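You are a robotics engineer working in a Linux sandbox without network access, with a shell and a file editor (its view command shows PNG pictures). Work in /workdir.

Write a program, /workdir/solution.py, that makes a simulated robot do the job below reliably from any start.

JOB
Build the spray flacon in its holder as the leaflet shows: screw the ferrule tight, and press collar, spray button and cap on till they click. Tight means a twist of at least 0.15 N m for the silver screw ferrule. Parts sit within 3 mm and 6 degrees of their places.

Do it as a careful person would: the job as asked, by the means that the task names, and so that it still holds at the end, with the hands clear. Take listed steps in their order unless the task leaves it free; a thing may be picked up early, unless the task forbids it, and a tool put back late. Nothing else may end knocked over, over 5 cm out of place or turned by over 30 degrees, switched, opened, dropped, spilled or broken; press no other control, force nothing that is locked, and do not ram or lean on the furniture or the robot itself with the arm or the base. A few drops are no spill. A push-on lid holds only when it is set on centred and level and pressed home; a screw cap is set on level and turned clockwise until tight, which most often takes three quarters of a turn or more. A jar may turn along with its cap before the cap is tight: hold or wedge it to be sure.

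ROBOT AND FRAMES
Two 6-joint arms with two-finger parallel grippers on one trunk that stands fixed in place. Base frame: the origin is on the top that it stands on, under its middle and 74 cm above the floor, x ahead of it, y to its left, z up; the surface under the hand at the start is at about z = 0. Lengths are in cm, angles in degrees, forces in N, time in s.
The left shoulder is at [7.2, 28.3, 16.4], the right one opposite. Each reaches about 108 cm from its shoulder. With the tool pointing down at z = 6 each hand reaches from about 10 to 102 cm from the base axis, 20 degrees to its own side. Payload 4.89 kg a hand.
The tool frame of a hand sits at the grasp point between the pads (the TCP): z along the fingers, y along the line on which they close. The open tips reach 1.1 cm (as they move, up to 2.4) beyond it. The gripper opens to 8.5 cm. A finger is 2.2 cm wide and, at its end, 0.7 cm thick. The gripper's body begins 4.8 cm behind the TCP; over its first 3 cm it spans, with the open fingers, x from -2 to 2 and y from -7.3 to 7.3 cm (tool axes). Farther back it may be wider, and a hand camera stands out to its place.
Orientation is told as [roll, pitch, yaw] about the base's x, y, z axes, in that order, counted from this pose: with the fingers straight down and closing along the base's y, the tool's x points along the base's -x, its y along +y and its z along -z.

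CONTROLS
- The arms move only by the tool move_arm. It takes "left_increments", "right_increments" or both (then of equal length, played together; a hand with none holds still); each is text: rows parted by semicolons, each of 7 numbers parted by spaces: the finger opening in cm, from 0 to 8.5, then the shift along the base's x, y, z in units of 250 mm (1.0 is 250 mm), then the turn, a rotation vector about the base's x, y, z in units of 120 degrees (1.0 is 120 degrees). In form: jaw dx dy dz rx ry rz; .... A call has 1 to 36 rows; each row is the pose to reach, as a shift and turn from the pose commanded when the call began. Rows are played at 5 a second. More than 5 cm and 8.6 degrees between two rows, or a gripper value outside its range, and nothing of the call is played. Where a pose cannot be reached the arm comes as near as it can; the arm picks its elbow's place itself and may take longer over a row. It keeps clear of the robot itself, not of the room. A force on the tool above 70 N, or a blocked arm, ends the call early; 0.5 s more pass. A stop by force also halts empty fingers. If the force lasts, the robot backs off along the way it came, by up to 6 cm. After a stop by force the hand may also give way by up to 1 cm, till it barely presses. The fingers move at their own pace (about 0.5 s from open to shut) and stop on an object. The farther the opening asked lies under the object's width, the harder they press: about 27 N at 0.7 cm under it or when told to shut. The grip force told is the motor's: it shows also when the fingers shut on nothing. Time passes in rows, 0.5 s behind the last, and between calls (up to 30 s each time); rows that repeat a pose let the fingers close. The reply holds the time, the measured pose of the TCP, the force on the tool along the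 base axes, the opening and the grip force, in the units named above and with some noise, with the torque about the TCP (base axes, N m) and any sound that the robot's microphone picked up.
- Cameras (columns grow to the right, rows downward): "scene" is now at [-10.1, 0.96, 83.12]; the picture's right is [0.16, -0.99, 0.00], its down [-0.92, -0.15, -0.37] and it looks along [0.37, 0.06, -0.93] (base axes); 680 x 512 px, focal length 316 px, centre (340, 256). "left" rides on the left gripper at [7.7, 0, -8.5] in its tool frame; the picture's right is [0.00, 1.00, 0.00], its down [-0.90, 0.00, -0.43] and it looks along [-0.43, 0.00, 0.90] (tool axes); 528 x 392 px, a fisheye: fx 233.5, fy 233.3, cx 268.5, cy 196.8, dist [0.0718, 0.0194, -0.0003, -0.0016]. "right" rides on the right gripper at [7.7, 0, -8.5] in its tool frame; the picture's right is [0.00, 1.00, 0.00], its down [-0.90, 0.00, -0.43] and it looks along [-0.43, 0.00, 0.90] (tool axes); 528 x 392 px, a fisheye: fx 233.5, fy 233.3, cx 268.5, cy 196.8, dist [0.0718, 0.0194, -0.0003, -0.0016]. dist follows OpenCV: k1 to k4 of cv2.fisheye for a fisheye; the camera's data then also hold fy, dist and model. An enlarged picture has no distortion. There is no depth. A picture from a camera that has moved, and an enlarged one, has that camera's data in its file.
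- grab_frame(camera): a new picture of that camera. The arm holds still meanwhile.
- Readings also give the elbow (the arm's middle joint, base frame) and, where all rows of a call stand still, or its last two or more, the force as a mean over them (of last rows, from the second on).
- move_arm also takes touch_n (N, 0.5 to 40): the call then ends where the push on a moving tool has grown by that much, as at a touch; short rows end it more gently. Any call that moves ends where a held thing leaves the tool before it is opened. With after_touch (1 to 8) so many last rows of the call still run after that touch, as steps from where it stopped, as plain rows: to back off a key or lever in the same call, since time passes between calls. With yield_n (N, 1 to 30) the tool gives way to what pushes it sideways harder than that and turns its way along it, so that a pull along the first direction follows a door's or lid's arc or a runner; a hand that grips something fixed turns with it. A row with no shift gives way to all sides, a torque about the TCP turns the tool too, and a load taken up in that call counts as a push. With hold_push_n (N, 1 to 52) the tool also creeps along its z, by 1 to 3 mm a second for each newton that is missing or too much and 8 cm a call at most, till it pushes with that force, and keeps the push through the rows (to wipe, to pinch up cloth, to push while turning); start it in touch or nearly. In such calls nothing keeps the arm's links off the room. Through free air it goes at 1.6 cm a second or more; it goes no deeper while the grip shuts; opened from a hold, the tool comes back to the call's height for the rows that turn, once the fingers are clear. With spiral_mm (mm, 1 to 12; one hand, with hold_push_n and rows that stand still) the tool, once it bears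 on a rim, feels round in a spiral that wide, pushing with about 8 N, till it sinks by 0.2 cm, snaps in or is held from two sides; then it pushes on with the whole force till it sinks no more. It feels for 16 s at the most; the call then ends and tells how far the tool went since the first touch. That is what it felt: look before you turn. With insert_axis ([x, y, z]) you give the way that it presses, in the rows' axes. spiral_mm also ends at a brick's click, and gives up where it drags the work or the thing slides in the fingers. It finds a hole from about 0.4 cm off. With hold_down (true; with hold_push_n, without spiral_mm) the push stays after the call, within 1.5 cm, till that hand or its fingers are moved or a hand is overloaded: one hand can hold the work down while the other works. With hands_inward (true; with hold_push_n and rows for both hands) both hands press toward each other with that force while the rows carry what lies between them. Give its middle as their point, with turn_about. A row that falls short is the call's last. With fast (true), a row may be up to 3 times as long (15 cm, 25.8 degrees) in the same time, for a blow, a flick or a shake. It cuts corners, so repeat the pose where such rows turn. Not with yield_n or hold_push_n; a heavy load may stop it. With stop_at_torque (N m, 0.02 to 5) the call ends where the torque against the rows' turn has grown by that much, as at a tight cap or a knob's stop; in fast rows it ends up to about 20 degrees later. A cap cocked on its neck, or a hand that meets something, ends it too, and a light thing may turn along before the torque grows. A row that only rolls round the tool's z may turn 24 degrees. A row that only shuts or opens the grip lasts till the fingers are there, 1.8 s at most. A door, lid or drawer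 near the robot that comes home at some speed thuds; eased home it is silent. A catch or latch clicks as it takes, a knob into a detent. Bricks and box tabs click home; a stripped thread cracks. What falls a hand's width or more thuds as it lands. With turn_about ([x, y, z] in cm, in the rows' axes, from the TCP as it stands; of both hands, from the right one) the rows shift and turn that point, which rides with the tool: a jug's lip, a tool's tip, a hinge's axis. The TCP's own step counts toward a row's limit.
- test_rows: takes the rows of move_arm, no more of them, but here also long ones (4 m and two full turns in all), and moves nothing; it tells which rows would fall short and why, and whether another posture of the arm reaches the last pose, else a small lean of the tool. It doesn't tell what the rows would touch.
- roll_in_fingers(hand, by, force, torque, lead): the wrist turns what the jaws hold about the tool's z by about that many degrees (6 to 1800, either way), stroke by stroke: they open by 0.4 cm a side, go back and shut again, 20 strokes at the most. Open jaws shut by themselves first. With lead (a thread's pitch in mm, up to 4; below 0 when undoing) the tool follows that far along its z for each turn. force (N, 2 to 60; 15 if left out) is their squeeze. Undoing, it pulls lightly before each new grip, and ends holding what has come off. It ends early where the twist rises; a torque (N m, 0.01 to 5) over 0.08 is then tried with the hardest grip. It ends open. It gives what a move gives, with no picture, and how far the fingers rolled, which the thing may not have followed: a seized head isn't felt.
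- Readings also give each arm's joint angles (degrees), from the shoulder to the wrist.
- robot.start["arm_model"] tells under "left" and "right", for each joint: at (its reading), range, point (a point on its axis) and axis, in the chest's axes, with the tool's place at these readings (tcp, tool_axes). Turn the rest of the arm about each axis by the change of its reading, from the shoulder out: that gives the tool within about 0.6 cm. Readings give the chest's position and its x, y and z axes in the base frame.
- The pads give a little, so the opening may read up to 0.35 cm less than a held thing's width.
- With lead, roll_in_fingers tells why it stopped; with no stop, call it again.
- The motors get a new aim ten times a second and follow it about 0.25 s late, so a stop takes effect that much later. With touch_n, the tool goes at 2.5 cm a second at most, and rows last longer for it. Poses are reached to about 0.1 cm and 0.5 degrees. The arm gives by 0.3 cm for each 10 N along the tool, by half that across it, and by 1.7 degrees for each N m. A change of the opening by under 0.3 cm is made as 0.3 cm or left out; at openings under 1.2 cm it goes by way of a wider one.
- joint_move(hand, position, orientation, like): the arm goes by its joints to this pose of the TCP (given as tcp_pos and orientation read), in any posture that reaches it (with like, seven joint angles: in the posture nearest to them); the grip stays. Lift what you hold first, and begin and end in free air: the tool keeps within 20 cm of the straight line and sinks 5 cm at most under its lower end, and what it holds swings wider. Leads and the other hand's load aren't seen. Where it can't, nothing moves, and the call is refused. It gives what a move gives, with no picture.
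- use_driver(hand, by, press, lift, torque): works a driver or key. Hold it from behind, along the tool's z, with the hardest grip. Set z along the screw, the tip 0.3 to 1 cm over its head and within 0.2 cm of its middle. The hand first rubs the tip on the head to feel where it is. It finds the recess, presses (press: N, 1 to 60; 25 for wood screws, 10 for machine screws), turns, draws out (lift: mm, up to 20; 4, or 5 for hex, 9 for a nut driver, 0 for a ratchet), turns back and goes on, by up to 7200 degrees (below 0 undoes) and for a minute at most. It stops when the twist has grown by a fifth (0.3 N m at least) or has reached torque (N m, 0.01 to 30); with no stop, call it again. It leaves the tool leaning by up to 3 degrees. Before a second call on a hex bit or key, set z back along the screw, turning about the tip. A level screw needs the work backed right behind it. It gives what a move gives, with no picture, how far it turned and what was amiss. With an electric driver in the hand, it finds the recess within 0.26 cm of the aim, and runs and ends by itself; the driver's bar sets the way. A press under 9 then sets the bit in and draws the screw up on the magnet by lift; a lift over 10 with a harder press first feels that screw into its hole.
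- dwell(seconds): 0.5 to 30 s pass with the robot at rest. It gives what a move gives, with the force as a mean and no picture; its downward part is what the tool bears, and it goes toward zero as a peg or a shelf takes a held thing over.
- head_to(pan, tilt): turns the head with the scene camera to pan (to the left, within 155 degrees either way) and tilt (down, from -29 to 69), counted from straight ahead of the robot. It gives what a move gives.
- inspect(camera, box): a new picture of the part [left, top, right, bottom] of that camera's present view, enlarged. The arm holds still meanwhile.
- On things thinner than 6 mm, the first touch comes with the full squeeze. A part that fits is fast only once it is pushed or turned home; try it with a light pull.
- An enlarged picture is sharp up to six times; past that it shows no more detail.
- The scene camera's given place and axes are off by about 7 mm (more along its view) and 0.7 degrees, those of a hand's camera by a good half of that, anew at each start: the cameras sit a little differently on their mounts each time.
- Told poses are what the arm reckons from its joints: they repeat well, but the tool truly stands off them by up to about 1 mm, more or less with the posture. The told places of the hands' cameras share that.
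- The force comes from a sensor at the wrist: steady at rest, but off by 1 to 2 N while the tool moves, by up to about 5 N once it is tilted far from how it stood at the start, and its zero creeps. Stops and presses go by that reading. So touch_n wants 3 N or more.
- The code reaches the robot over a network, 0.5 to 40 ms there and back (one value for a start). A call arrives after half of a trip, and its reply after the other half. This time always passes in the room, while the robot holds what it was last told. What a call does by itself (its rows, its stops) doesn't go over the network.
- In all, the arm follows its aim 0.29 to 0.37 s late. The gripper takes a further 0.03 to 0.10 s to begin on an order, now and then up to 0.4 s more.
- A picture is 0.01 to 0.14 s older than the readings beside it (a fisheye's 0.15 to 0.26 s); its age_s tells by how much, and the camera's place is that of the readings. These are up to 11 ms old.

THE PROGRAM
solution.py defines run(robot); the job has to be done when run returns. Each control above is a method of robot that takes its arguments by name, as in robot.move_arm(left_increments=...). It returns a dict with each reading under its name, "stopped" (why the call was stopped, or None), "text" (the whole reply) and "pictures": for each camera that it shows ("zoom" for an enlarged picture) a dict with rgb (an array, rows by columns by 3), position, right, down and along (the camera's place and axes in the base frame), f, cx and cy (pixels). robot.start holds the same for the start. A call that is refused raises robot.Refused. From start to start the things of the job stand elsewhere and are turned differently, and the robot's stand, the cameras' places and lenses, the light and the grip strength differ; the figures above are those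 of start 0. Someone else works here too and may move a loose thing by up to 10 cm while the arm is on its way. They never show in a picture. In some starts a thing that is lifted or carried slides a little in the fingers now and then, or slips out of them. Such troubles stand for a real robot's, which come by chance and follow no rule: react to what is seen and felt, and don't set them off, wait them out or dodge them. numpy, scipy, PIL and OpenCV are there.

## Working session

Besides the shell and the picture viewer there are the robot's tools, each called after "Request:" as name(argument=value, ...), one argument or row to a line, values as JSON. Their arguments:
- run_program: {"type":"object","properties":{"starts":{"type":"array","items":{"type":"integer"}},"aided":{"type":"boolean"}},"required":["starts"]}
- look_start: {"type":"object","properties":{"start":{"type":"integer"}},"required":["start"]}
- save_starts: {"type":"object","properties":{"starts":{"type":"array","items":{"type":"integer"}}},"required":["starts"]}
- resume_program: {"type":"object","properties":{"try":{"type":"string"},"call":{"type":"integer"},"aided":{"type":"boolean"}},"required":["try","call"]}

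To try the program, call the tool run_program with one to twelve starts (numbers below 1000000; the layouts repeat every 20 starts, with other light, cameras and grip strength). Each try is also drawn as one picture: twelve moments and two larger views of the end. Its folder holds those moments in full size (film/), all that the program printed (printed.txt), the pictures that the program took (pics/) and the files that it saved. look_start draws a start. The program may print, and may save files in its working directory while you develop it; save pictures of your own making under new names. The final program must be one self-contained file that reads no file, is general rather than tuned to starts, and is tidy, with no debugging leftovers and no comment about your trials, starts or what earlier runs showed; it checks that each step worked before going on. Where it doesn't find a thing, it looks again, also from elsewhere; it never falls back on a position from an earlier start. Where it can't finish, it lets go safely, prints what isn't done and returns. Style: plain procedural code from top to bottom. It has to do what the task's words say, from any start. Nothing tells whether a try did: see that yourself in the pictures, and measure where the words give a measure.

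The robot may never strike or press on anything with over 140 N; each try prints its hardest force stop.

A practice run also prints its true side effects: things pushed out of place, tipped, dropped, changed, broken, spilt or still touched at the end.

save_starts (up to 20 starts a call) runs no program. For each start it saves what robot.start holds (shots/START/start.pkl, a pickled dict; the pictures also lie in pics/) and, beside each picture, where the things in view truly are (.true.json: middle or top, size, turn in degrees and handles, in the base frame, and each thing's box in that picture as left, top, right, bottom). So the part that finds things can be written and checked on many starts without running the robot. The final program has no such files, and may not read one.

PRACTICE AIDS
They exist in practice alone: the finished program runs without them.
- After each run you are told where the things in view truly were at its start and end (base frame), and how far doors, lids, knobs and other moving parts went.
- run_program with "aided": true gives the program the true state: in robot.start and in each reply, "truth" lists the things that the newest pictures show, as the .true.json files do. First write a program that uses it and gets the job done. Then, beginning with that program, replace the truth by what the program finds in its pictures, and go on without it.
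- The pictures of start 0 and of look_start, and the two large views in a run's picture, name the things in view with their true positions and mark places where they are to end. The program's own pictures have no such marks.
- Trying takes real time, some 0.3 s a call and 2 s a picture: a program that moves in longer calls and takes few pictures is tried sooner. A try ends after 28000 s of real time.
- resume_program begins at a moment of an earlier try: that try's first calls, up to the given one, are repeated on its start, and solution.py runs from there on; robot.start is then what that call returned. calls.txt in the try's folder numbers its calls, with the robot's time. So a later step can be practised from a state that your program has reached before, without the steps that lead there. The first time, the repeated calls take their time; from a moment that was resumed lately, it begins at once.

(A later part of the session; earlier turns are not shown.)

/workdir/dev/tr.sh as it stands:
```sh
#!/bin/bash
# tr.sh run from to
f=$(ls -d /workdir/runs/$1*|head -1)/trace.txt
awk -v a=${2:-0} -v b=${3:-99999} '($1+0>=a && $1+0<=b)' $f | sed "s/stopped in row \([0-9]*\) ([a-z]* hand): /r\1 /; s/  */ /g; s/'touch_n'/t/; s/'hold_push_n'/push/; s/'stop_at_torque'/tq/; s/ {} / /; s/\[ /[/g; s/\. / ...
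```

```bash
cd /workdir && for s in 41 42 43 44; do echo == $s; dev/tr.sh 018_start$s | grep -E "calibrated|refine check_seat|in hand|refine sight|find_seat|unreach|search_for" | sed 's/refine //' | cut -c1-150; done
```

```text
== 41
 32.5 calibrated right [0.03 0.09 0.2 -0 -0.34 -0.39] holder@[32.94 6.53 1.18] y89.9 t0.0
 72.0 calibrated left [0.21 -0.09 0.35 -0.25 -0.21 -0.5] holder@[32.97 6.49 1.18] y90.1 t0.0
 78.5 sight 0.69 sleeve@[46.14 37.57 1.78] y70.9 t0.0 d [-0.04 0.06 0]
 88.1 in hand sleeve@[32.97 6.5 5.64] y89.8 t0.1 d [-0.01 0 0.03] dyaw -0.2 above 3.07 [([33.0, 6.5, 5.6], 0)]
 92.7 find_seat (sleeve, 90.18, [-0.4 0.5 0.2]) -> True
 95.1 check_seat 0.80 sleeve@[32.99 6.47 2.58] y90.4 t0.0 d [0.02 -0.02 0]
 97.5 sight 0.59 flacon@[21.53 -1.36 4.5] y61.1 t0.0 d [0.06 0.07 0]
 106.6 in hand flacon@[32.99 6.45 10.36] y90.0 t0.4 d [-0.03 -0 0.05] dyaw -0.2 above 4.66 [([33.0, 6.5, 10.3], 0), ([56.7, 6.8, 13.3], 0)]
 112.2 find_seat (flacon, 90.75, [-0.6 0.1 -1.2]) -> True
 114.8 check_seat 0.57 flacon@[33.03 6.43 5.7] y90.6 t0.0 d [0.04 -0.04 0]
 133.9 sight 0.85 plate@[29.25 29.99 0.6] y141.6 t0.0 d [0.05 0 0]
 143.6 in hand plate@[32.99 6.47 12.28] y90.9 t0.2 d [-0.01 -0 0.02] dyaw 0.2 above 4.18 [([33.0, 6.5, 12.3], 0)]
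 149.0 find_seat (plate, -89.60, [0.3 0.1 -0.4]) -> True
 151.5 check_seat 0.81 plate@[32.99 6.52 8.1] y90.6 t0.0 d [-0.02 0.05 0]
 158.0 sight 0.84 insert@[12.82 29.84 0.75] y0.0 t0.0 d [-0.04 0 0]
 165.8 in hand insert@[32.98 6.53 12.42] y-14.6 t0.4 d [-0.02 0.01 0.03] dyaw 0.0 above 2.37 [([33.0, 6.4, 12.4], 0)]
 169.9 find_seat (insert, 60.00, [-0.4 -0.1 -0.3]) -> True
 172.4 check_seat 0.94 insert@[32.99 6.47 10.05] y90.6 t0.0 d [-0.01 -0.05 0]
 174.8 sight 0.83 stand@[42.04 20.58 3.88] y0.0 t0.0 d [0.02 -0.03 0]
 174.8 sight 0.69 pump@[41.93 20.51 5.75] y0.0 t0.0 d [-0.11 -0.07 0]
 183.1 in hand pump@[32.97 6.47 17.53] y14.6 t0.3 d [-0.02 0.01 0.07] dyaw 0.0 above 9.78 [([33.0, 6.4, 17.5], 1)]
 192.3 find_seat (pump, 60.00, [0 -0.1 -0.6]) -> True
 194.7 check_seat 0.65 pump@[33.04 6.53 7.75] y90.6 t0.0 d [0.05 0.05 0]
 197.9 sight 0.73 ferrule@[29.19 -19.82 1.3] y0.0 t0.0 d [0.04 -0.04 0]
 206.1 sight 0.01 ferrule@[29.99 -20.66 1.3] y0.0 t0.0 d [-0 -0.04 0]
 225.9 sight 0.67 ferrule@[31.31 -25.78 1.3] y0.0 t0.0 d [-0.01 -0.05 0]
 234.4 in hand ferrule@[33.01 6.51 15.68] y19.3 t0.3 d [-0.02 -0.01 -0] dyaw 0.0 above 5.28 [([33.0, 6.5, 15.6], 0)]
 240.4 find_seat (ferrule, 124.62, [-0.4 -0.3 0]) -> True
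 274.6 check_seat 0.70 ferrule@[33 6.5 10.4] y90.8 t0.0 d [-0.07 0.02 0]
 277.4 sight 0.78 collar@[30.33 -4.89 1.55] y0.0 t0.0 d [-0.03 -0.01 0]
 285.9 in hand collar@[32.94 6.51 16.07] y-14.9 t0.3 d [0 0.02 0.07] dyaw 0.0 above 5.82 [([32.9, 6.5, 16.0], 0)]
 292.3 find_seat (collar, 0.00, [0 -0.1 -0.1]) -> True
 298.4 check_seat 0.74 collar@[33.04 6.42 10.25] y90.8 t0.0 d [0.04 -0.08 0]
 316.9 sight 0.88 button@[27.01 21.85 0.66] y0.0 t0.0 d [0.01 -0.03 0]
 340.4 in hand button@[32.99 6.5 15.16] y-179.6 t0.1 d [-0 0 0.12] dyaw 0.0 above 2.30 [([33.0, 6.5, 15.1], 0)]
 344.4 find_seat (button, 210.49, [0.5 0.3 -0.4]) -> True
 348.6 check_seat 0.82 button@[32.91 6.6 12.86] y90.6 t0.0 d [-0.1 0.13 0]
 353.7 sight 0.55 cap@[35.73 -17.28 1.95] y80.6 t90.0 d [0.1 0.08 0]
 370.7 sight 0.44 cap@[40.24 -18 1.95] y104.5 t90.0 d [0.01 0.12 0]
 372.3 unreachable right [39.27 -14.59 15.48 -73.62 -30]
 372.3 unreachable right [39 -14.63 15.48 -73.43 -30]
 387.0 sight 0.55 cap@[33.95 -11.96 1.95] y115.7 t90.0 d [-0.05 0.04 0]
 409.5 sight 0.67 cap@[33.91 -11.91 2.6] y0.0 t0.0 d [-0.05 -0.05 0]
 419.3 in hand cap@[32.89 6.62 17.71] y0.7 t0.2 d [0.01 0 0.09] dyaw 0.0 above 5.91 [([32.9, 6.6, 17.6], 0)]
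 426.0 find_seat (cap, 108.44, [0.2 0 0]) -> True
 428.7 check_seat 0.73 cap@[32.94 6.64 11.8] y90.6 t0.0 d [0.03 0.04 0]
== 42
 33.5 calibrated right [0.23 -0.28 -0.26 0.08 -0.03 -0.2] holder@[28.05 -3.52 1.18] y90.3 t0.0
 47.0 sight 0.82 sleeve@[22.46 23.27 1.78] y126.5 t0.0 d [-0.03 -0.03 0]
 56.8 in hand sleeve@[28.02 -3.56 5.64] y90.2 t0.4 d [-0.01 -0 0.01] dyaw -0.0 above 3.06 [([28.0, -3.5, 5.7], 0)]
 62.8 find_seat (sleeve, -89.68, [-0.2 0.3 0.4]) -> True
 65.4 check_seat 0.69 sleeve@[28.06 -3.5 2.58] y90.3 t0.0 d [0.01 0.02 0]
 70.8 sight 0.68 flacon@[28.13 10.64 4.5] y48.8 t0.0 d [0.01 0.06 0]
 80.8 in hand flacon@[28.02 -3.49 10.38] y89.9 t0.2 d [-0.02 -0 0.04] dyaw -0.7 above 4.68 [([28.0, -3.6, 10.4], 0), ([49.9, -14.2, 13.3], 0)]
 86.6 find_seat (flacon, 91.05, [-0.2 0.3 -0.5]) -> True
 89.4 check_seat 0.54 flacon@[28.1 -3.46 5.7] y90.6 t0.0 d [0.05 0.04 0]
 92.8 sight 0.80 plate@[19.35 7.28 0.6] y154.9 t0.0 d [0.02 -0.03 0]
 101.7 in hand plate@[28.11 -3.44 12.29] y90.4 t0.1 d [0.01 0 0.01] dyaw -0.4 above 4.19 [([28.1, -3.4, 12.3], 0)]
 107.2 find_seat (plate, 90.87, [-1 0.3 -0.6]) -> True
 109.8 check_seat 0.78 plate@[28.15 -3.41 8.1] y90.7 t0.0 d [0.05 0.05 0]
 113.3 sight 0.83 insert@[27.45 -18.97 0.75] y0.0 t0.0 d [0.01 -0.04 0]
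 120.9 in hand insert@[28.15 -3.39 12.51] y-15.2 t0.1 d [-0.01 -0.01 0.07] dyaw 0.0 above 2.46 [([28.1, -3.4, 12.5], 0)]
 125.4 find_seat (insert, 120.00, [0 -0.3 0.6]) -> True
 128.0 check_seat 0.95 insert@[28.11 -3.41 10.05] y90.7 t0.0 d [-0.03 0 0]
 130.6 sight 0.75 stand@[37.07 10.63 3.88] y0.0 t0.0 d [-0.04 -0.01 0]
 130.6 sight 0.68 pump@[37 10.52 5.75] y0.0 t0.0 d [-0.07 -0.11 0]
 139.4 in hand pump@[28.08 -3.46 17.52] y0.0 t0.0 d [-0.01 -0 0.08] dyaw 0.0 above 9.77 [([28.1, -3.5, 17.4], 0)]
 148.7 find_seat (pump, 90.00, [-0.1 -0.2 1.3]) -> True
 151.4 check_seat 0.53 pump@[28.2 -3.37 7.75] y90.7 t0.0 d [0.08 0.04 0]
 154.3 sight 0.74 ferrule@[32.5 -18.99 1.3] y0.0 t0.0 d [0 -0.05 0]
 164.6 in hand ferrule@[28.2 -3.38 15.73] y112.7 t0.1 d [0.02 -0.04 0.02] dyaw 0.0 above 5.33 [([28.2, -3.3, 15.7], 0)]
 170.7 find_seat (ferrule, 202.76, [-0.7 -0.5 0.4]) -> True
 301.3 unreachable left [38 -36 28 0 0]
== 43
 31.9 calibrated right [0.04 0.07 -0.04 -0.02 0.25 -0] holder@[27.96 6.55 1.18] y90.0 t0.0
 70.9 calibrated left [0.07 0.07 0.2 -0.35 0.28 -0.06] holder@[27.9 6.49 1.18] y89.9 t0.0
 75.3 sight 0.81 sleeve@[46.81 22.15 1.78] y-4.8 t0.0 d [-0.03 -0.01 0]
 84.5 in hand sleeve@[27.85 6.47 5.67] y-90.0 t0.2 d [0.01 0 0.05] dyaw 0.1 above 3.09 [([27.9, 6.5, 5.6], 0)]
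 89.1 find_seat (sleeve, -89.97, [0.3 1.1 0.1]) -> True
 91.5 check_seat 0.79 sleeve@[27.92 6.47 2.58] y90.0 t0.0 d [0.02 -0.02 0]
 93.9 sight 0.60 flacon@[24.48 23.11 4.5] y103.3 t0.0 d [0.04 -0.08 0]
 103.7 in hand flacon@[27.98 6.41 10.39] y91.4 t0.1 d [0.04 -0 0.05] dyaw 1.4 above 4.69 [([28.0, 6.4, 10.3], 0), ([53.9, -6.6, 13.3], 0)]
 110.3 find_seat (flacon, -91.52, [0.2 1.2 -1]) -> True
 112.9 check_seat 0.63 flacon@[27.93 6.46 5.7] y88.7 t0.0 d [0.01 -0.01 0]
 115.9 sight 0.88 plate@[4.16 9.94 0.6] y123.5 t0.0 d [-0.04 -0.02 0]
 124.0 in hand plate@[27.96 6.44 12.41] y89.6 t0.1 d [0 0.01 0.06] dyaw 0.9 above 4.31 [([28.0, 6.4, 12.3], 0)]
 129.3 find_seat (plate, -182.15, [-0.2 0.6 0.5]) -> True
 132.1 check_seat 0.75 plate@[27.87 6.43 8.1] y87.5 t0.0 d [-0.07 -0.03 0]
 135.5 sight 0.81 insert@[37.45 12.81 0.75] y0.0 t0.0 d [-0.01 0.03 0]
 142.3 in hand insert@[27.93 6.45 12.46] y14.9 t0.4 d [0.01 -0.01 -0] dyaw 0.0 above 2.41 [([28.0, 6.5, 12.5], 0)]
 146.4 find_seat (insert, -120.00, [0 0.4 0.6]) -> True
 148.8 check_seat 0.92 insert@[27.89 6.37 10.05] y87.5 t0.0 d [0.02 -0.05 0]
 151.2 sight 0.78 stand@[36.9 20.39 3.88] y0.0 t0.0 d [0.01 0.04 0]
 151.2 sight 0.72 pump@[36.91 20.46 5.75] y0.0 t0.0 d [0.01 0.06 0]
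 159.3 in hand pump@[27.9 6.37 17.55] y-0.1 t0.1 d [0.03 -0.02 0.08] dyaw 0.0 above 9.80 [([27.9, 6.4, 17.5], 0)]
 168.4 find_seat (pump, -120.00, [0.4 0.7 0.7]) -> True
 170.8 check_seat 0.73 pump@[27.93 6.36 7.75] y87.5 t0.0 d [0.05 -0.01 0]
 173.9 sight 0.60 ferrule@[14.68 -6.05 1.3] y0.0 t0.0 d [-0.08 -0.03 0]
 186.8 in hand ferrule@[27.94 6.33 15.84] y-120.2 t0.2 d [-0.04 -0.02 0.16] dyaw 0.0 above 5.44 [([28.0, 6.4, 15.7], 0)]
 192.7 find_seat (ferrule, 120.13, [0.6 0.1 0.2]) -> True
== 44
 31.9 calibrated right [-0.16 0.04 0.29 -0.4 0.22 -0.35] holder@[27.97 -3.45 1.18] y90.0 t0.0
 44.2 sight 0.06 sleeve@[20.74 9.57 1.78] y78.1 t0.0 d [0.08 0.02 0]
 46.2 sight 0.82 sleeve@[22.56 15.62 1.78] y78.4 t0.0 d [-0.02 0.02 0]
 54.1 in hand sleeve@[27.96 -3.46 5.68] y90.0 t0.4 d [0.01 -0 0.04] dyaw -0.0 above 3.11 [([28.0, -3.5, 5.7], 0)]
 58.7 find_seat (sleeve, -90.13, [-0.1 -0.6 -0.5]) -> True
 61.1 check_seat 0.81 sleeve@[28.01 -3.41 2.58] y90.0 t0.0 d [0.04 0.04 0]
 64.1 sight 0.50 flacon@[22.94 -12.33 4.5] y140.2 t0.0 d [0.03 -0 0]
 73.7 in hand flacon@[28.02 -3.38 10.32] y91.9 t0.3 d [0.04 0 0.01] dyaw 1.8 above 4.62 [([28.0, -3.4, 10.3], 0), ([54.8, -13.6, 13.3], 0)]
 78.5 in hand flacon@[28.01 -3.45 8.6] y90.2 t0.3 d [0 -0 0.01] dyaw 0.4 above 2.90 [([28.0, -3.4, 8.6], 0), ([54.8, -13.6, 13.3], 0)]
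 84.9 find_seat (flacon, -91.73, [0 -0.9 -1.1]) -> True
 87.5 check_seat 0.54 flacon@[28.04 -3.45 5.7] y90.1 t0.0 d [0.03 -0.04 0]
 90.6 sight 0.86 plate@[39.56 -8.89 0.6] y138.5 t0.0 d [0.03 0.03 0]
 98.5 in hand plate@[28.06 -3.43 12.31] y89.8 t0.1 d [0.04 0 0.02] dyaw -0.3 above 4.21 [([28.0, -3.5, 12.3], 0)]
 103.9 find_seat (plate, -89.49, [0.3 -0.3 -0.7]) -> True
 106.4 check_seat 0.81 plate@[28.05 -3.42 8.1] y90.6 t0.0 d [0.01 0.03 0]
 135.0 calibrated left [0.17 -0.15 0.05 0.45 -0.37 0.23] holder@[28.3 -3.38 1.18] y90.1 t0.0
 142.4 sight 0.83 insert@[28.69 -23.98 0.75] y0.0 t0.0 d [0.02 0.01 0]
 149.8 in hand insert@[28.19 -3.36 12.45] y-14.9 t0.1 d [-0.15 0 0.03] dyaw 0.0 above 2.40 [([28.3, -3.5, 12.4], 0)]
 154.6 in hand insert@[28.43 -3.42 10.97] y-14.9 t0.1 d [-0.02 0 0] dyaw 0.0 above 0.92 [([28.5, -3.6, 10.9], 0)]
 159.4 in hand insert@[28.43 -3.34 10.98] y-14.9 t0.1 d [0.01 0 -0] dyaw 0.0 above 0.93 [([28.5, -3.5, 10.9], 0)]
 164.1 in hand insert@[28.57 -3.38 10.96] y-14.9 t0.1 d [-0.01 0 0.01] dyaw 0.0 above 0.91 [([28.6, -3.6, 10.9], 0)]
 168.9 in hand insert@[28.31 -3.31 10.91] y-14.9 t0.4 d [0 0 -0.08] dyaw 0.0 above 0.86 [([28.4, -3.5, 10.9], 0)]
 173.6 in hand insert@[28.47 -3.24 10.92] y-14.9 t0.1 d [-0.01 0 0.01] dyaw 0.0 above 0.87 [([28.5, -3.4, 10.9], 0)]
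 178.1 in hand insert@[28.41 -3.46 10.93] y-14.9 t0.1 d [0.01 0 0.02] dyaw 0.0 above 0.88 [([28.5, -3.6, 10.9], 0)]
 192.7 find_seat (insert, 90.00, [-0.5 -0.5 0.4]) -> True
 195.2 check_seat 0.04 insert@[28.4 -3.35 10.05] y90.7 t0.0 d [0.02 -0.01 0]
```

```bash
cd /workdir && dev/tr.sh 018_start41 196 226 | cut -c1-170; echo; dev/tr.sh 018_start41 240 275 | cut -c1-170;  echo; dev/tr.sh 018_start41 349 430 | cut -c1-170
```

```text
 197.9 mv r [29.15 -19.78 8.1 60 0] [29.1, -19.82, 8.17] [-0.3, 0.3, 60.4] F [-0.1, 0.0, 0.0] T -0.01 w 3.76 0.0 
 197.9 look #27 approach
 197.9 refine sight 0.73 ferrule@[29.19 -19.82 1.3] y0.0 t0.0 d [0.04 -0.04 0]
 197.9 sight (view, ferrule) -> ferrule@[29.19 -19.82 1.3] y0.0 t0.0
 199.4 mv r [29.19 -19.82 5.57 60 0] [29.19, -19.8, 5.51] [0.1, -0.1, 59.9] F [0.1, 0.0, 0.6] T -0.01 w 3.76 0.0 
 201.0 mv r [29.19 -19.82 3.27 60 0] {t: 6} [29.18, -19.79, 3.27] [0.1, -0.1, 59.9] F [0.2, 0.5, -0.1] T 0.0 w 3.76 0.0 
 202.4 mv r {'jaw': 0} [29.17, -19.79, 3.27] [0.1, -0.1, 59.9] F [0.3, 0.5, 0.2] T 0.0 w 0.0 33.7 
 203.9 mv r {'jaw': 3.8} [29.17, -19.79, 3.27] [0.1, -0.1, 59.9] F [0.4, 0.6, 0.3] T 0.0 w 3.8 0.0 
 204.7 mv r [29.19 -19.82 7.57 60 0] [29.16, -19.81, 7.56] [0.0, -0.2, 59.9] F [-0.3, 0.3, -0.8] T -0.03 w 3.8 0.1 
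 204.7 pick_up (ferrule) -> False
 204.7 choose_grasp (ferrule@[29.19 -19.82 1.3] y0.0 t0.0) -> ([29.19 -19.82 3.27 60 0], 2.40)
 206.1 mv r [29.19 -19.82 8.1 60 0] [29.24, -19.79, 8.05] [0.1, -0.1, 59.9] F [-0.1, 0.0, -0.5] T -0.03 w 3.8 0.1 
 206.1 look #28 approach
 206.1 refine sight 0.01 ferrule@[29.99 -20.66 1.3] y0.0 t0.0 d [-0 -0.04 0]
 206.1 sight (view, ferrule) -> ferrule@[31.32 -25.73 1.3] y0.0 t0.0
 215.5 mv r [-19.95 -86.75 40 -135 0] [-19.97, -86.72, 39.98] [0.2, 0.3, -134.9] F [0.1, 0.3, -0.1] T 0.0 w 3.8 0.0 
 220.1 mv l [42.5 41.14 40 20 0] [42.48, 41.15, 40.0] [0.4, -0.2, 19.5] F [-0.5, 0.2, 0.1] T -0.01 w 4.64 0.0 
 220.1 choose_grasp (ferrule@[31.32 -25.73 1.3] y0.0 t0.0) -> ([31.32 -25.73 3.27 105 0], 2.40)
 225.9 mv l [31.32 -25.73 8.1 105 0] [31.35, -25.68, 8.05] [0.3, 0.0, 104.8] F [0.0, 0.6, 0.1] T 0.0 w 3.84 0.1 
 225.9 look #29 approach
 225.9 refine sight 0.67 ferrule@[31.31 -25.78 1.3] y0.0 t0.0 d [-0.01 -0.05 0]
 225.9 sight (view, ferrule) -> ferrule@[31.31 -25.78 1.3] y0.0 t0.0

 240.4 mv l [33.08 6.49 12.26 124.62 0] {t: 5} STOP [33.1, 6.47, 12.86] [-0.1, 0.0, 124.6] F [-0.3, 0.4, 1.9] T -0.01 w 2.4 41.6 ['r19 TOUCH; ']
 240.4 sink (ferrule) -> True
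 240.4 find_seat (ferrule, 124.62, [-0.4 -0.3 0]) -> True
 247.1 mv l [33.08 6.49 12.86 -185.35 0] {push: 4, tq: 0.08} [33.07, 6.45, 12.68] [-0.1, 0.0, 174.6] F [-0.9, 0.2, 3.4] T 0.02 w 2.4 41.7 
 247.9 mv l [33.06, 6.45, 12.69] [-0.1, 0.0, 174.6] F [-0.4, 0.2, 0.9] T -0.02 w 2.4 41.9 
 248.9 mv l {'jaw': 3.8} [33.06, 6.45, 12.68] [-0.1, 0.0, 174.6] F [-0.4, -0.1, 0.1] T 0.0 w 3.76 0.1 
 253.1 mv l [33.07 6.48 12.68 124.65 0] [33.12, 6.47, 12.63] [0.2, -0.1, 124.7] F [0.1, 0.3, 0.0] T -0.01 w 3.8 0.1 
 254.2 mv l {'jaw': 0} [33.11, 6.47, 12.72] [0.2, -0.1, 124.7] F [-0.2, 0.0, 0.1] T 0.0 w 2.4 41.9 
 260.4 mv l [33.07 6.48 12.68 -185.35 0] {push: 4, tq: 0.08} [33.11, 6.45, 12.49] [-0.2, -0.2, 174.3] F [-0.8, 0.5, 3.1] T 0.02 w 2.4 41.5 
 261.2 mv l [33.08, 6.48, 12.5] [0.0, 0.1, 174.6] F [-0.3, -0.1, 0.2] T 0.01 w 2.4 41.5 
 262.3 mv l {'jaw': 3.8} [33.08, 6.48, 12.5] [0.0, 0.1, 174.6] F [0.0, 0.4, 0.1] T -0.01 w 3.76 0.1 
 266.5 mv l [33.07 6.48 12.5 124.65 0] [33.07, 6.49, 12.48] [0.3, 0.3, 124.9] F [-0.3, 0.1, 0.1] T 0.0 w 3.76 0.2 
 267.5 mv l {'jaw': 0} [33.06, 6.48, 12.52] [0.1, -0.1, 124.9] F [-0.2, -0.4, 0.3] T 0.01 w 2.32 41.6 
 270.2 mv l [33.07 6.48 12.5 -185.35 0] {push: 4, tq: 0.08} STOP [33.04, 6.5, 12.43] [0.0, 0.1, 17.6] F [0.2, 0.1, 0.7] T -0.19 w 2.32 42.1 ['r11 the torque grew by the a
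 271.0 mv l [33.04, 6.51, 12.43] [0.0, 0.1, 17.9] F [0.4, 0.0, 0.3] T -0.08 w 2.32 41.6 
 272.3 mv l [33.04 6.5 12.43 -52.4 0] {tq: 0.22} STOP [33.03, 6.51, 12.43] [0.0, 0.1, 11.5] F [0.1, 0.4, 0.2] T -0.03 w 2.32 41.6 ['r5 the torque grew by the amount asked
 272.3 screw_tight ([-0.4 -0.3 0]) -> True
 272.3 put_on (ferrule) -> True
 273.4 mv l {'jaw': 3.8} [33.03, 6.51, 12.43] [0.0, 0.1, 11.5] F [0.0, 0.2, 0.0] T -0.01 w 3.84 0.2 
 274.6 mv l [33.03 6.51 16.24 11.5 0] [33.0, 6.49, 16.25] [-0.1, 0.1, 11.5] F [-0.2, 0.2, -0.5] T -0.01 w 3.84 0.1 
 274.6 look #31 check_seat
 274.6 refine check_seat 0.70 ferrule@[33 6.5 10.4] y90.8 t0.0 d [-0.07 0.02 0]
 274.6 check_seat (ferrule) -> True
 274.6 choose_grasp (collar@[30.24 -4.77 1.55] y0.0 t0.0) -> ([30.24 -4.77 2.83 15 0], 2.94)

 353.7 mv r [35.63 -17.37 9.38 80.59 0] [35.59, -17.39, 9.39] [-0.3, 0.1, 80.2] F [-0.1, 0.2, 0.0] T 0.0 w 5.36 0.0 
 353.7 look #40 approach
 353.7 refine sight 0.55 cap@[35.73 -17.28 1.95] y80.6 t90.0 d [0.1 0.08 0]
 353.7 sight (view, cap) -> cap@[35.73 -17.28 1.95] y80.6 t90.0
 355.2 mv r [34.98 -21.31 9.38 80.59 0] [35.02, -21.28, 9.4] [-0.3, 0.0, 80.8] F [0.4, -0.1, 0.5] T -0.01 w 5.36 0.0 
 355.2 look #41 foot_end_checked
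 355.2 refine foot_end_checked 0.64 cap@[35.73 -17.28 1.95] y80.6 t90.0 d [0 0 0]
 355.2 foot_end_checked (cap@[35.73 -17.28 1.95] y80.6 t90.0) -> cap@[35.73 -17.28 1.95] y80.6 t90.0
 357.5 mv r [35.73 -17.28 9.38 80.59 0] [35.68, -17.28, 9.38] [-0.1, -0.1, 80.3] F [-0.2, -0.1, -0.3] T -0.01 w 5.36 0.1 
 358.7 mv r [35.73 -17.28 6.71 80.59 0] [35.74, -17.28, 6.74] [0.0, -0.1, 80.8] F [0.4, 0.0, 0.4] T 0.01 w 5.36 0.1 
 360.9 mv r [35.73 -17.28 2.99 80.59 0] {t: 6} [35.71, -17.31, 3.01] [0.0, -0.1, 80.8] F [0.2, 1.0, 0.6] T -0.01 w 5.36 0.0 
 362.8 mv r {'jaw': 0} [35.7, -17.31, 3.01] [0.0, -0.1, 80.5] F [0.4, 0.2, 0.8] T 0.0 w 3.84 41.8 
 364.8 mv r [40.01 -18.03 3.99 106.51 0] [40.03, -18.05, 4.02] [0.1, 0.1, 106.4] F [-0.4, 0.2, -0.6] T -0.03 w 3.84 41.0 
 366.6 mv r [40.01 -18.03 2.69 106.51 0] {t: 4} STOP [40.07, -18.02, 3.01] [0.1, 0.1, 106.4] F [0.0, 0.6, 1.1] T 0.0 w 3.84 41.3 ['r5 TOUCH; ']
 367.8 mv r {'jaw': 5.3} [40.06, -18.02, 3.01] [0.1, 0.1, 106.4] F [-0.5, 0.7, 0.5] T 0.0 w 5.32 0.1 
 369.2 mv r [40.01 -18.03 8.38 106.51 0] [40.02, -18.04, 8.42] [0.1, 0.1, 106.4] F [0.6, 0.1, -0.3] T -0.03 w 5.32 0.1 
 369.2 pick_up (cap) -> False
 369.2 choose_grasp (cap@[40 -18 1.95] y106.7 t90.0) -> ([40 -18 2.99 106.65 0], 3.90)
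 370.7 mv r [40 -18 9.38 106.65 0] [39.99, -18.06, 9.32] [0.1, -0.4, 106.9] F [0.1, 0.9, -0.3] T -0.01 w 5.32 0.0 
 370.7 look #42 approach
 370.7 refine sight 0.44 cap@[40.24 -18 1.95] y104.5 t90.0 d [0.01 0.12 0]
 370.7 sight (view, cap) -> cap@[40.24 -18 1.95] y104.5 t90.0
 372.3 mv r [41.15 -21.83 9.38 106.65 0] [41.17, -21.83, 9.37] [-0.4, 0.1, 106.9] F [-0.1, 0.9, -0.2] T -0.01 w 5.32 0.0 
 372.3 look #43 foot_end_checked
 372.3 refine foot_end_checked 0.65 cap@[40.27 -17.97 1.95] y106.4 t90.0 d [0.02 0.03 0]
 372.3 foot_end_checked (cap@[40.24 -18 1.95] y104.5 t90.0) -> cap@[40.27 -17.97 1.95] y106.4 t90.0
 372.3 unreachable right [39.27 -14.59 15.48 -73.62 -30]
 372.3 unreachable right [39 -14.63 15.48 -73.43 -30]
 374.8 mv r [40.24 -18 9.38 104.49 0] [40.22, -17.95, 9.37] [0.1, 0.1, 104.2] F [0.6, -0.4, -0.2] T 0.0 w 5.32 0.0 
 376.0 mv r [40.24 -18 6.71 104.49 0] [40.22, -17.94, 6.74] [0.1, 0.1, 104.2] F [0.0, -0.1, 0.6] T 0.01 w 5.32 0.1 
 378.3 mv r [40.24 -18 2.99 104.49 0] {t: 6} [40.28, -17.94, 3.03] [0.1, 0.1, 104.2] F [-0.3, 0.0, 0.5] T 0.0 w 5.32 0.1 
 379.5 mv r {'jaw': 0} [40.28, -18.0, 3.03] [0.0, 0.0, 104.5] F [0.0, 0.5, 2.8] T 0.02 w 3.8 41.5 
 381.1 mv r [34.02 -12.03 4.01 116.16 0] [34.02, -12.02, 4.01] [-0.1, -0.2, 116.2] F [0.1, -0.5, -0.3] T 0.01 w 3.8 41.7 
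 382.8 mv r [34.02 -12.03 2.71 116.16 0] {t: 4} STOP [34.0, -12.04, 3.03] [-0.1, -0.1, 116.2] F [0.7, 0.0, 0.9] T 0.01 w 3.8 41.8 ['r5 TOUCH; ']
 384.1 mv r {'jaw': 5.3} [34.0, -12.04, 3.03] [-0.1, -0.2, 116.2] F [0.7, -0.2, 0.1] T 0.0 w 5.36 0.1 
 385.5 mv r [34.02 -12.03 8.38 116.16 0] [34.02, -12.02, 8.38] [-0.1, -0.2, 116.2] F [0.1, -0.3, -0.3] T -0.02 w 5.36 0.1 
 385.5 pick_up (cap) -> False
 385.5 choose_grasp (cap@[34 -12 1.95] y118.0 t90.0) -> ([34 -12 2.99 118.05 0], 3.90)
 387.0 mv r [34 -12 9.38 118.05 0] [34.05, -12.0, 9.36] [-0.1, 0.3, 117.9] F [0.2, 0.0, -0.3] T -0.02 w 5.36 0.0 
 387.0 look #44 approach
 387.0 refine sight 0.55 cap@[33.95 -11.96 1.95] y115.7 t90.0 d [-0.05 0.04 0]
 387.0 sight (view, cap) -> cap@[33.95 -11.96 1.95] y115.7 t90.0
 388.5 mv r [35.88 -15.53 9.38 118.05 0] [35.84, -15.57, 9.37] [-0.1, 0.2, 117.9] F [-0.2, 0.6, -0.2] T -0.01 w 5.36 0.1 
 388.5 look #45 foot_end_checked
 388.5 refine foot_end_checked 0.64 cap@[33.96 -11.96 1.95] y115.7 t90.0 d [0.01 -0 0]
 388.5 foot_end_checked (cap@[33.95 -11.96 1.95] y115.7 t90.0) -> cap@[33.96 -11.96 1.95] y115.7 t90.0
 390.7 mv r [35.82 -15.84 8.05 115.69 -30] [35.83, -15.83, 8.09] [0.0, -29.9, 115.9] F [-0.6, -1.0, 0.7] T -0.09 w 5.36 0.1 
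 392.0 mv r [35.45 -15.06 6.55 115.69 -30] [35.38, -15.06, 6.59] [0.0, -29.9, 115.9] F [0.1, -0.5, 1.2] T -0.02 w 5.36 0.0 
 394.4 mv r [34.52 -13.13 2.85 115.69 -30] {t: 6} [34.51, -13.13, 2.87] [0.1, -29.9, 115.9] F [0.5, -0.3, 0.8] T -0.01 w 5.36 0.0 
 396.3 mv r {'jaw': 0} [34.52, -13.14, 2.86] [0.1, -29.9, 115.9] F [0.3, -0.4, 0.6] T -0.02 w 3.76 42.0 
 399.7 mv r [33.57 -11.15 7.9 115.69 60] [33.56, -11.14, 7.88] [0.4, 59.9, 116.0] F [0.7, 0.2, -2.3] T -0.1 w 3.76 41.8 
 400.9 mv r [33.57 -11.15 4.92 115.69 60] [33.61, -11.24, 4.92] [0.6, 59.9, 116.1] F [0.3, 0.6, -1.4] T -0.07 w 3.76 41.2 
 402.7 mv r [33.57 -11.15 3.62 115.69 60] {t: 4} STOP [33.62, -11.08, 3.89] [0.5, 59.9, 116.0] F [0.4, 0.5, -0.4] T -0.06 w 3.76 41.6 ['r5 TOUCH; ']
 403.9 mv r {'jaw': 5.3} [33.62, -11.08, 3.88] [0.5, 59.9, 116.0] F [0.3, 0.6, -1.1] T -0.07 w 5.36 0.0 
 405.4 mv r [31.34 -6.53 6.85 115.69 60] [31.33, -6.52, 6.86] [0.2, 59.9, 115.9] F [0.8, 0.0, -1.7] T -0.12 w 5.36 0.1 
 406.4 mv r [31.34 -6.53 12.85 115.69 60] [31.32, -6.54, 12.88] [0.2, 59.8, 115.9] F [0.9, 0.5, -2.1] T -0.15 w 5.36 0.0 
 406.4 pick_up (cap) -> False
 406.4 choose_grasp (cap@[33.96 -11.97 2.6] y0.0 t0.0) -> ([33.96 -11.97 4.84 120 0], 3.90)
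 409.5 mv r [33.96 -11.97 10.7 120 0] [33.97, -11.97, 10.73] [0.0, 0.1, 119.9] F [0.5, 0.4, 0.2] T 0.0 w 5.36 0.1 
 409.5 look #46 approach
 409.5 refine sight 0.67 cap@[33.91 -11.91 2.6] y0.0 t0.0 d [-0.05 -0.05 0]
 409.5 sight (view, cap) -> cap@[33.91 -11.91 2.6] y0.0 t0.0
 409.5 look #47 find_mark
 409.5 refine find_mark 0.66 cap@[33.92 -11.92 2.6] y0.0 t0.0 d [0.01 -0.01 0]
 411.1 mv r [33.91 -11.91 10.7 120 0] [33.93, -11.87, 10.73] [0.0, 0.2, 119.9] F [0.3, 0.1, 0.5] T -0.01 w 5.36 0.1 
 412.3 mv r [33.91 -11.91 8.04 120 0] [33.87, -11.89, 8.02] [0.0, 0.2, 119.9] F [-0.2, 0.6, 0.0] T 0.0 w 5.36 0.1 
 414.4 mv r [33.91 -11.91 4.84 120 0] {t: 6} [33.89, -11.85, 4.82] [0.0, 0.2, 119.9] F [0.1, 0.3, 0.2] T -0.01 w 5.36 0.0 
 415.6 mv r {'jaw': 0} [33.9, -11.84, 4.83] [-0.1, -0.1, 119.9] F [0.6, 0.1, 0.6] T 0.0 w 3.8 41.1 
 416.4 mv r [33.91 -11.91 6.34 120 0] [33.9, -11.87, 6.31] [-0.1, -0.1, 119.9] F [-0.1, -0.3, -0.1] T -0.02 w 3.8 41.4 
 416.4 pick_up (cap) -> True
 419.3 mv r [32.89 6.66 19.85 108.44 0] [32.87, 6.68, 19.85] [0.1, -0.2, 108.5] F [0.2, 0.0, 0.0] T 0.0 w 3.8 41.0 
 419.3 look #48 measure_in_hand
 419.3 in hand cap@[32.89 6.62 17.71] y0.7 t0.2 d [0.01 0 0.09] dyaw 0.0 above 5.91 [([32.9, 6.6, 17.6], 0)]
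 421.0 mv r [32.89 6.66 19.85 108.44 0] [32.88, 6.67, 19.85] [0.1, -0.2, 108.5] F [0.1, -0.1, -0.1] T 0.0 w 3.8 41.8 
 426.0 mv r [32.89 6.66 13.54 108.44 0] {t: 5} STOP [32.92, 6.73, 14.07] [0.1, -0.1, 108.5] F [0.9, 0.3, -1.1] T 0.01 w 3.8 41.8 ['heard: snap', 'r22 TOUCH; ']
 426.0 sink (cap) -> True
 426.0 find_seat (cap, 108.44, [0.2 0 0]) -> True
 426.0 press_home () -> True
 426.0 put_on (cap) -> True
 427.2 mv r {'jaw': 5.3} [32.9, 6.72, 14.18] [0.1, -0.1, 108.5] F [0.5, 0.6, 0.0] T 0.0 w 5.28 0.1 
 428.7 mv r [32.89 6.66 19.03 108.44 0] [32.91, 6.67, 19.11] [0.1, -0.1, 108.5] F [-0.1, 0.3, -0.6] T -0.03 w 5.28 0.0 
 428.7 look #49 check_seat
 428.7 refine check_seat 0.73 cap@[32.94 6.64 11.8] y90.6 t0.0 d [0.03 0.04 0]
 428.7 check_seat (cap) -> True
 429.8 mv r [32.89 6.66 27.03 108.44 0] [32.89, 6.64, 27.02] [-0.4, 0.0, 108.5] F [-0.1, 0.1, -0.2] T -0.01 w 5.28 0.1 
```

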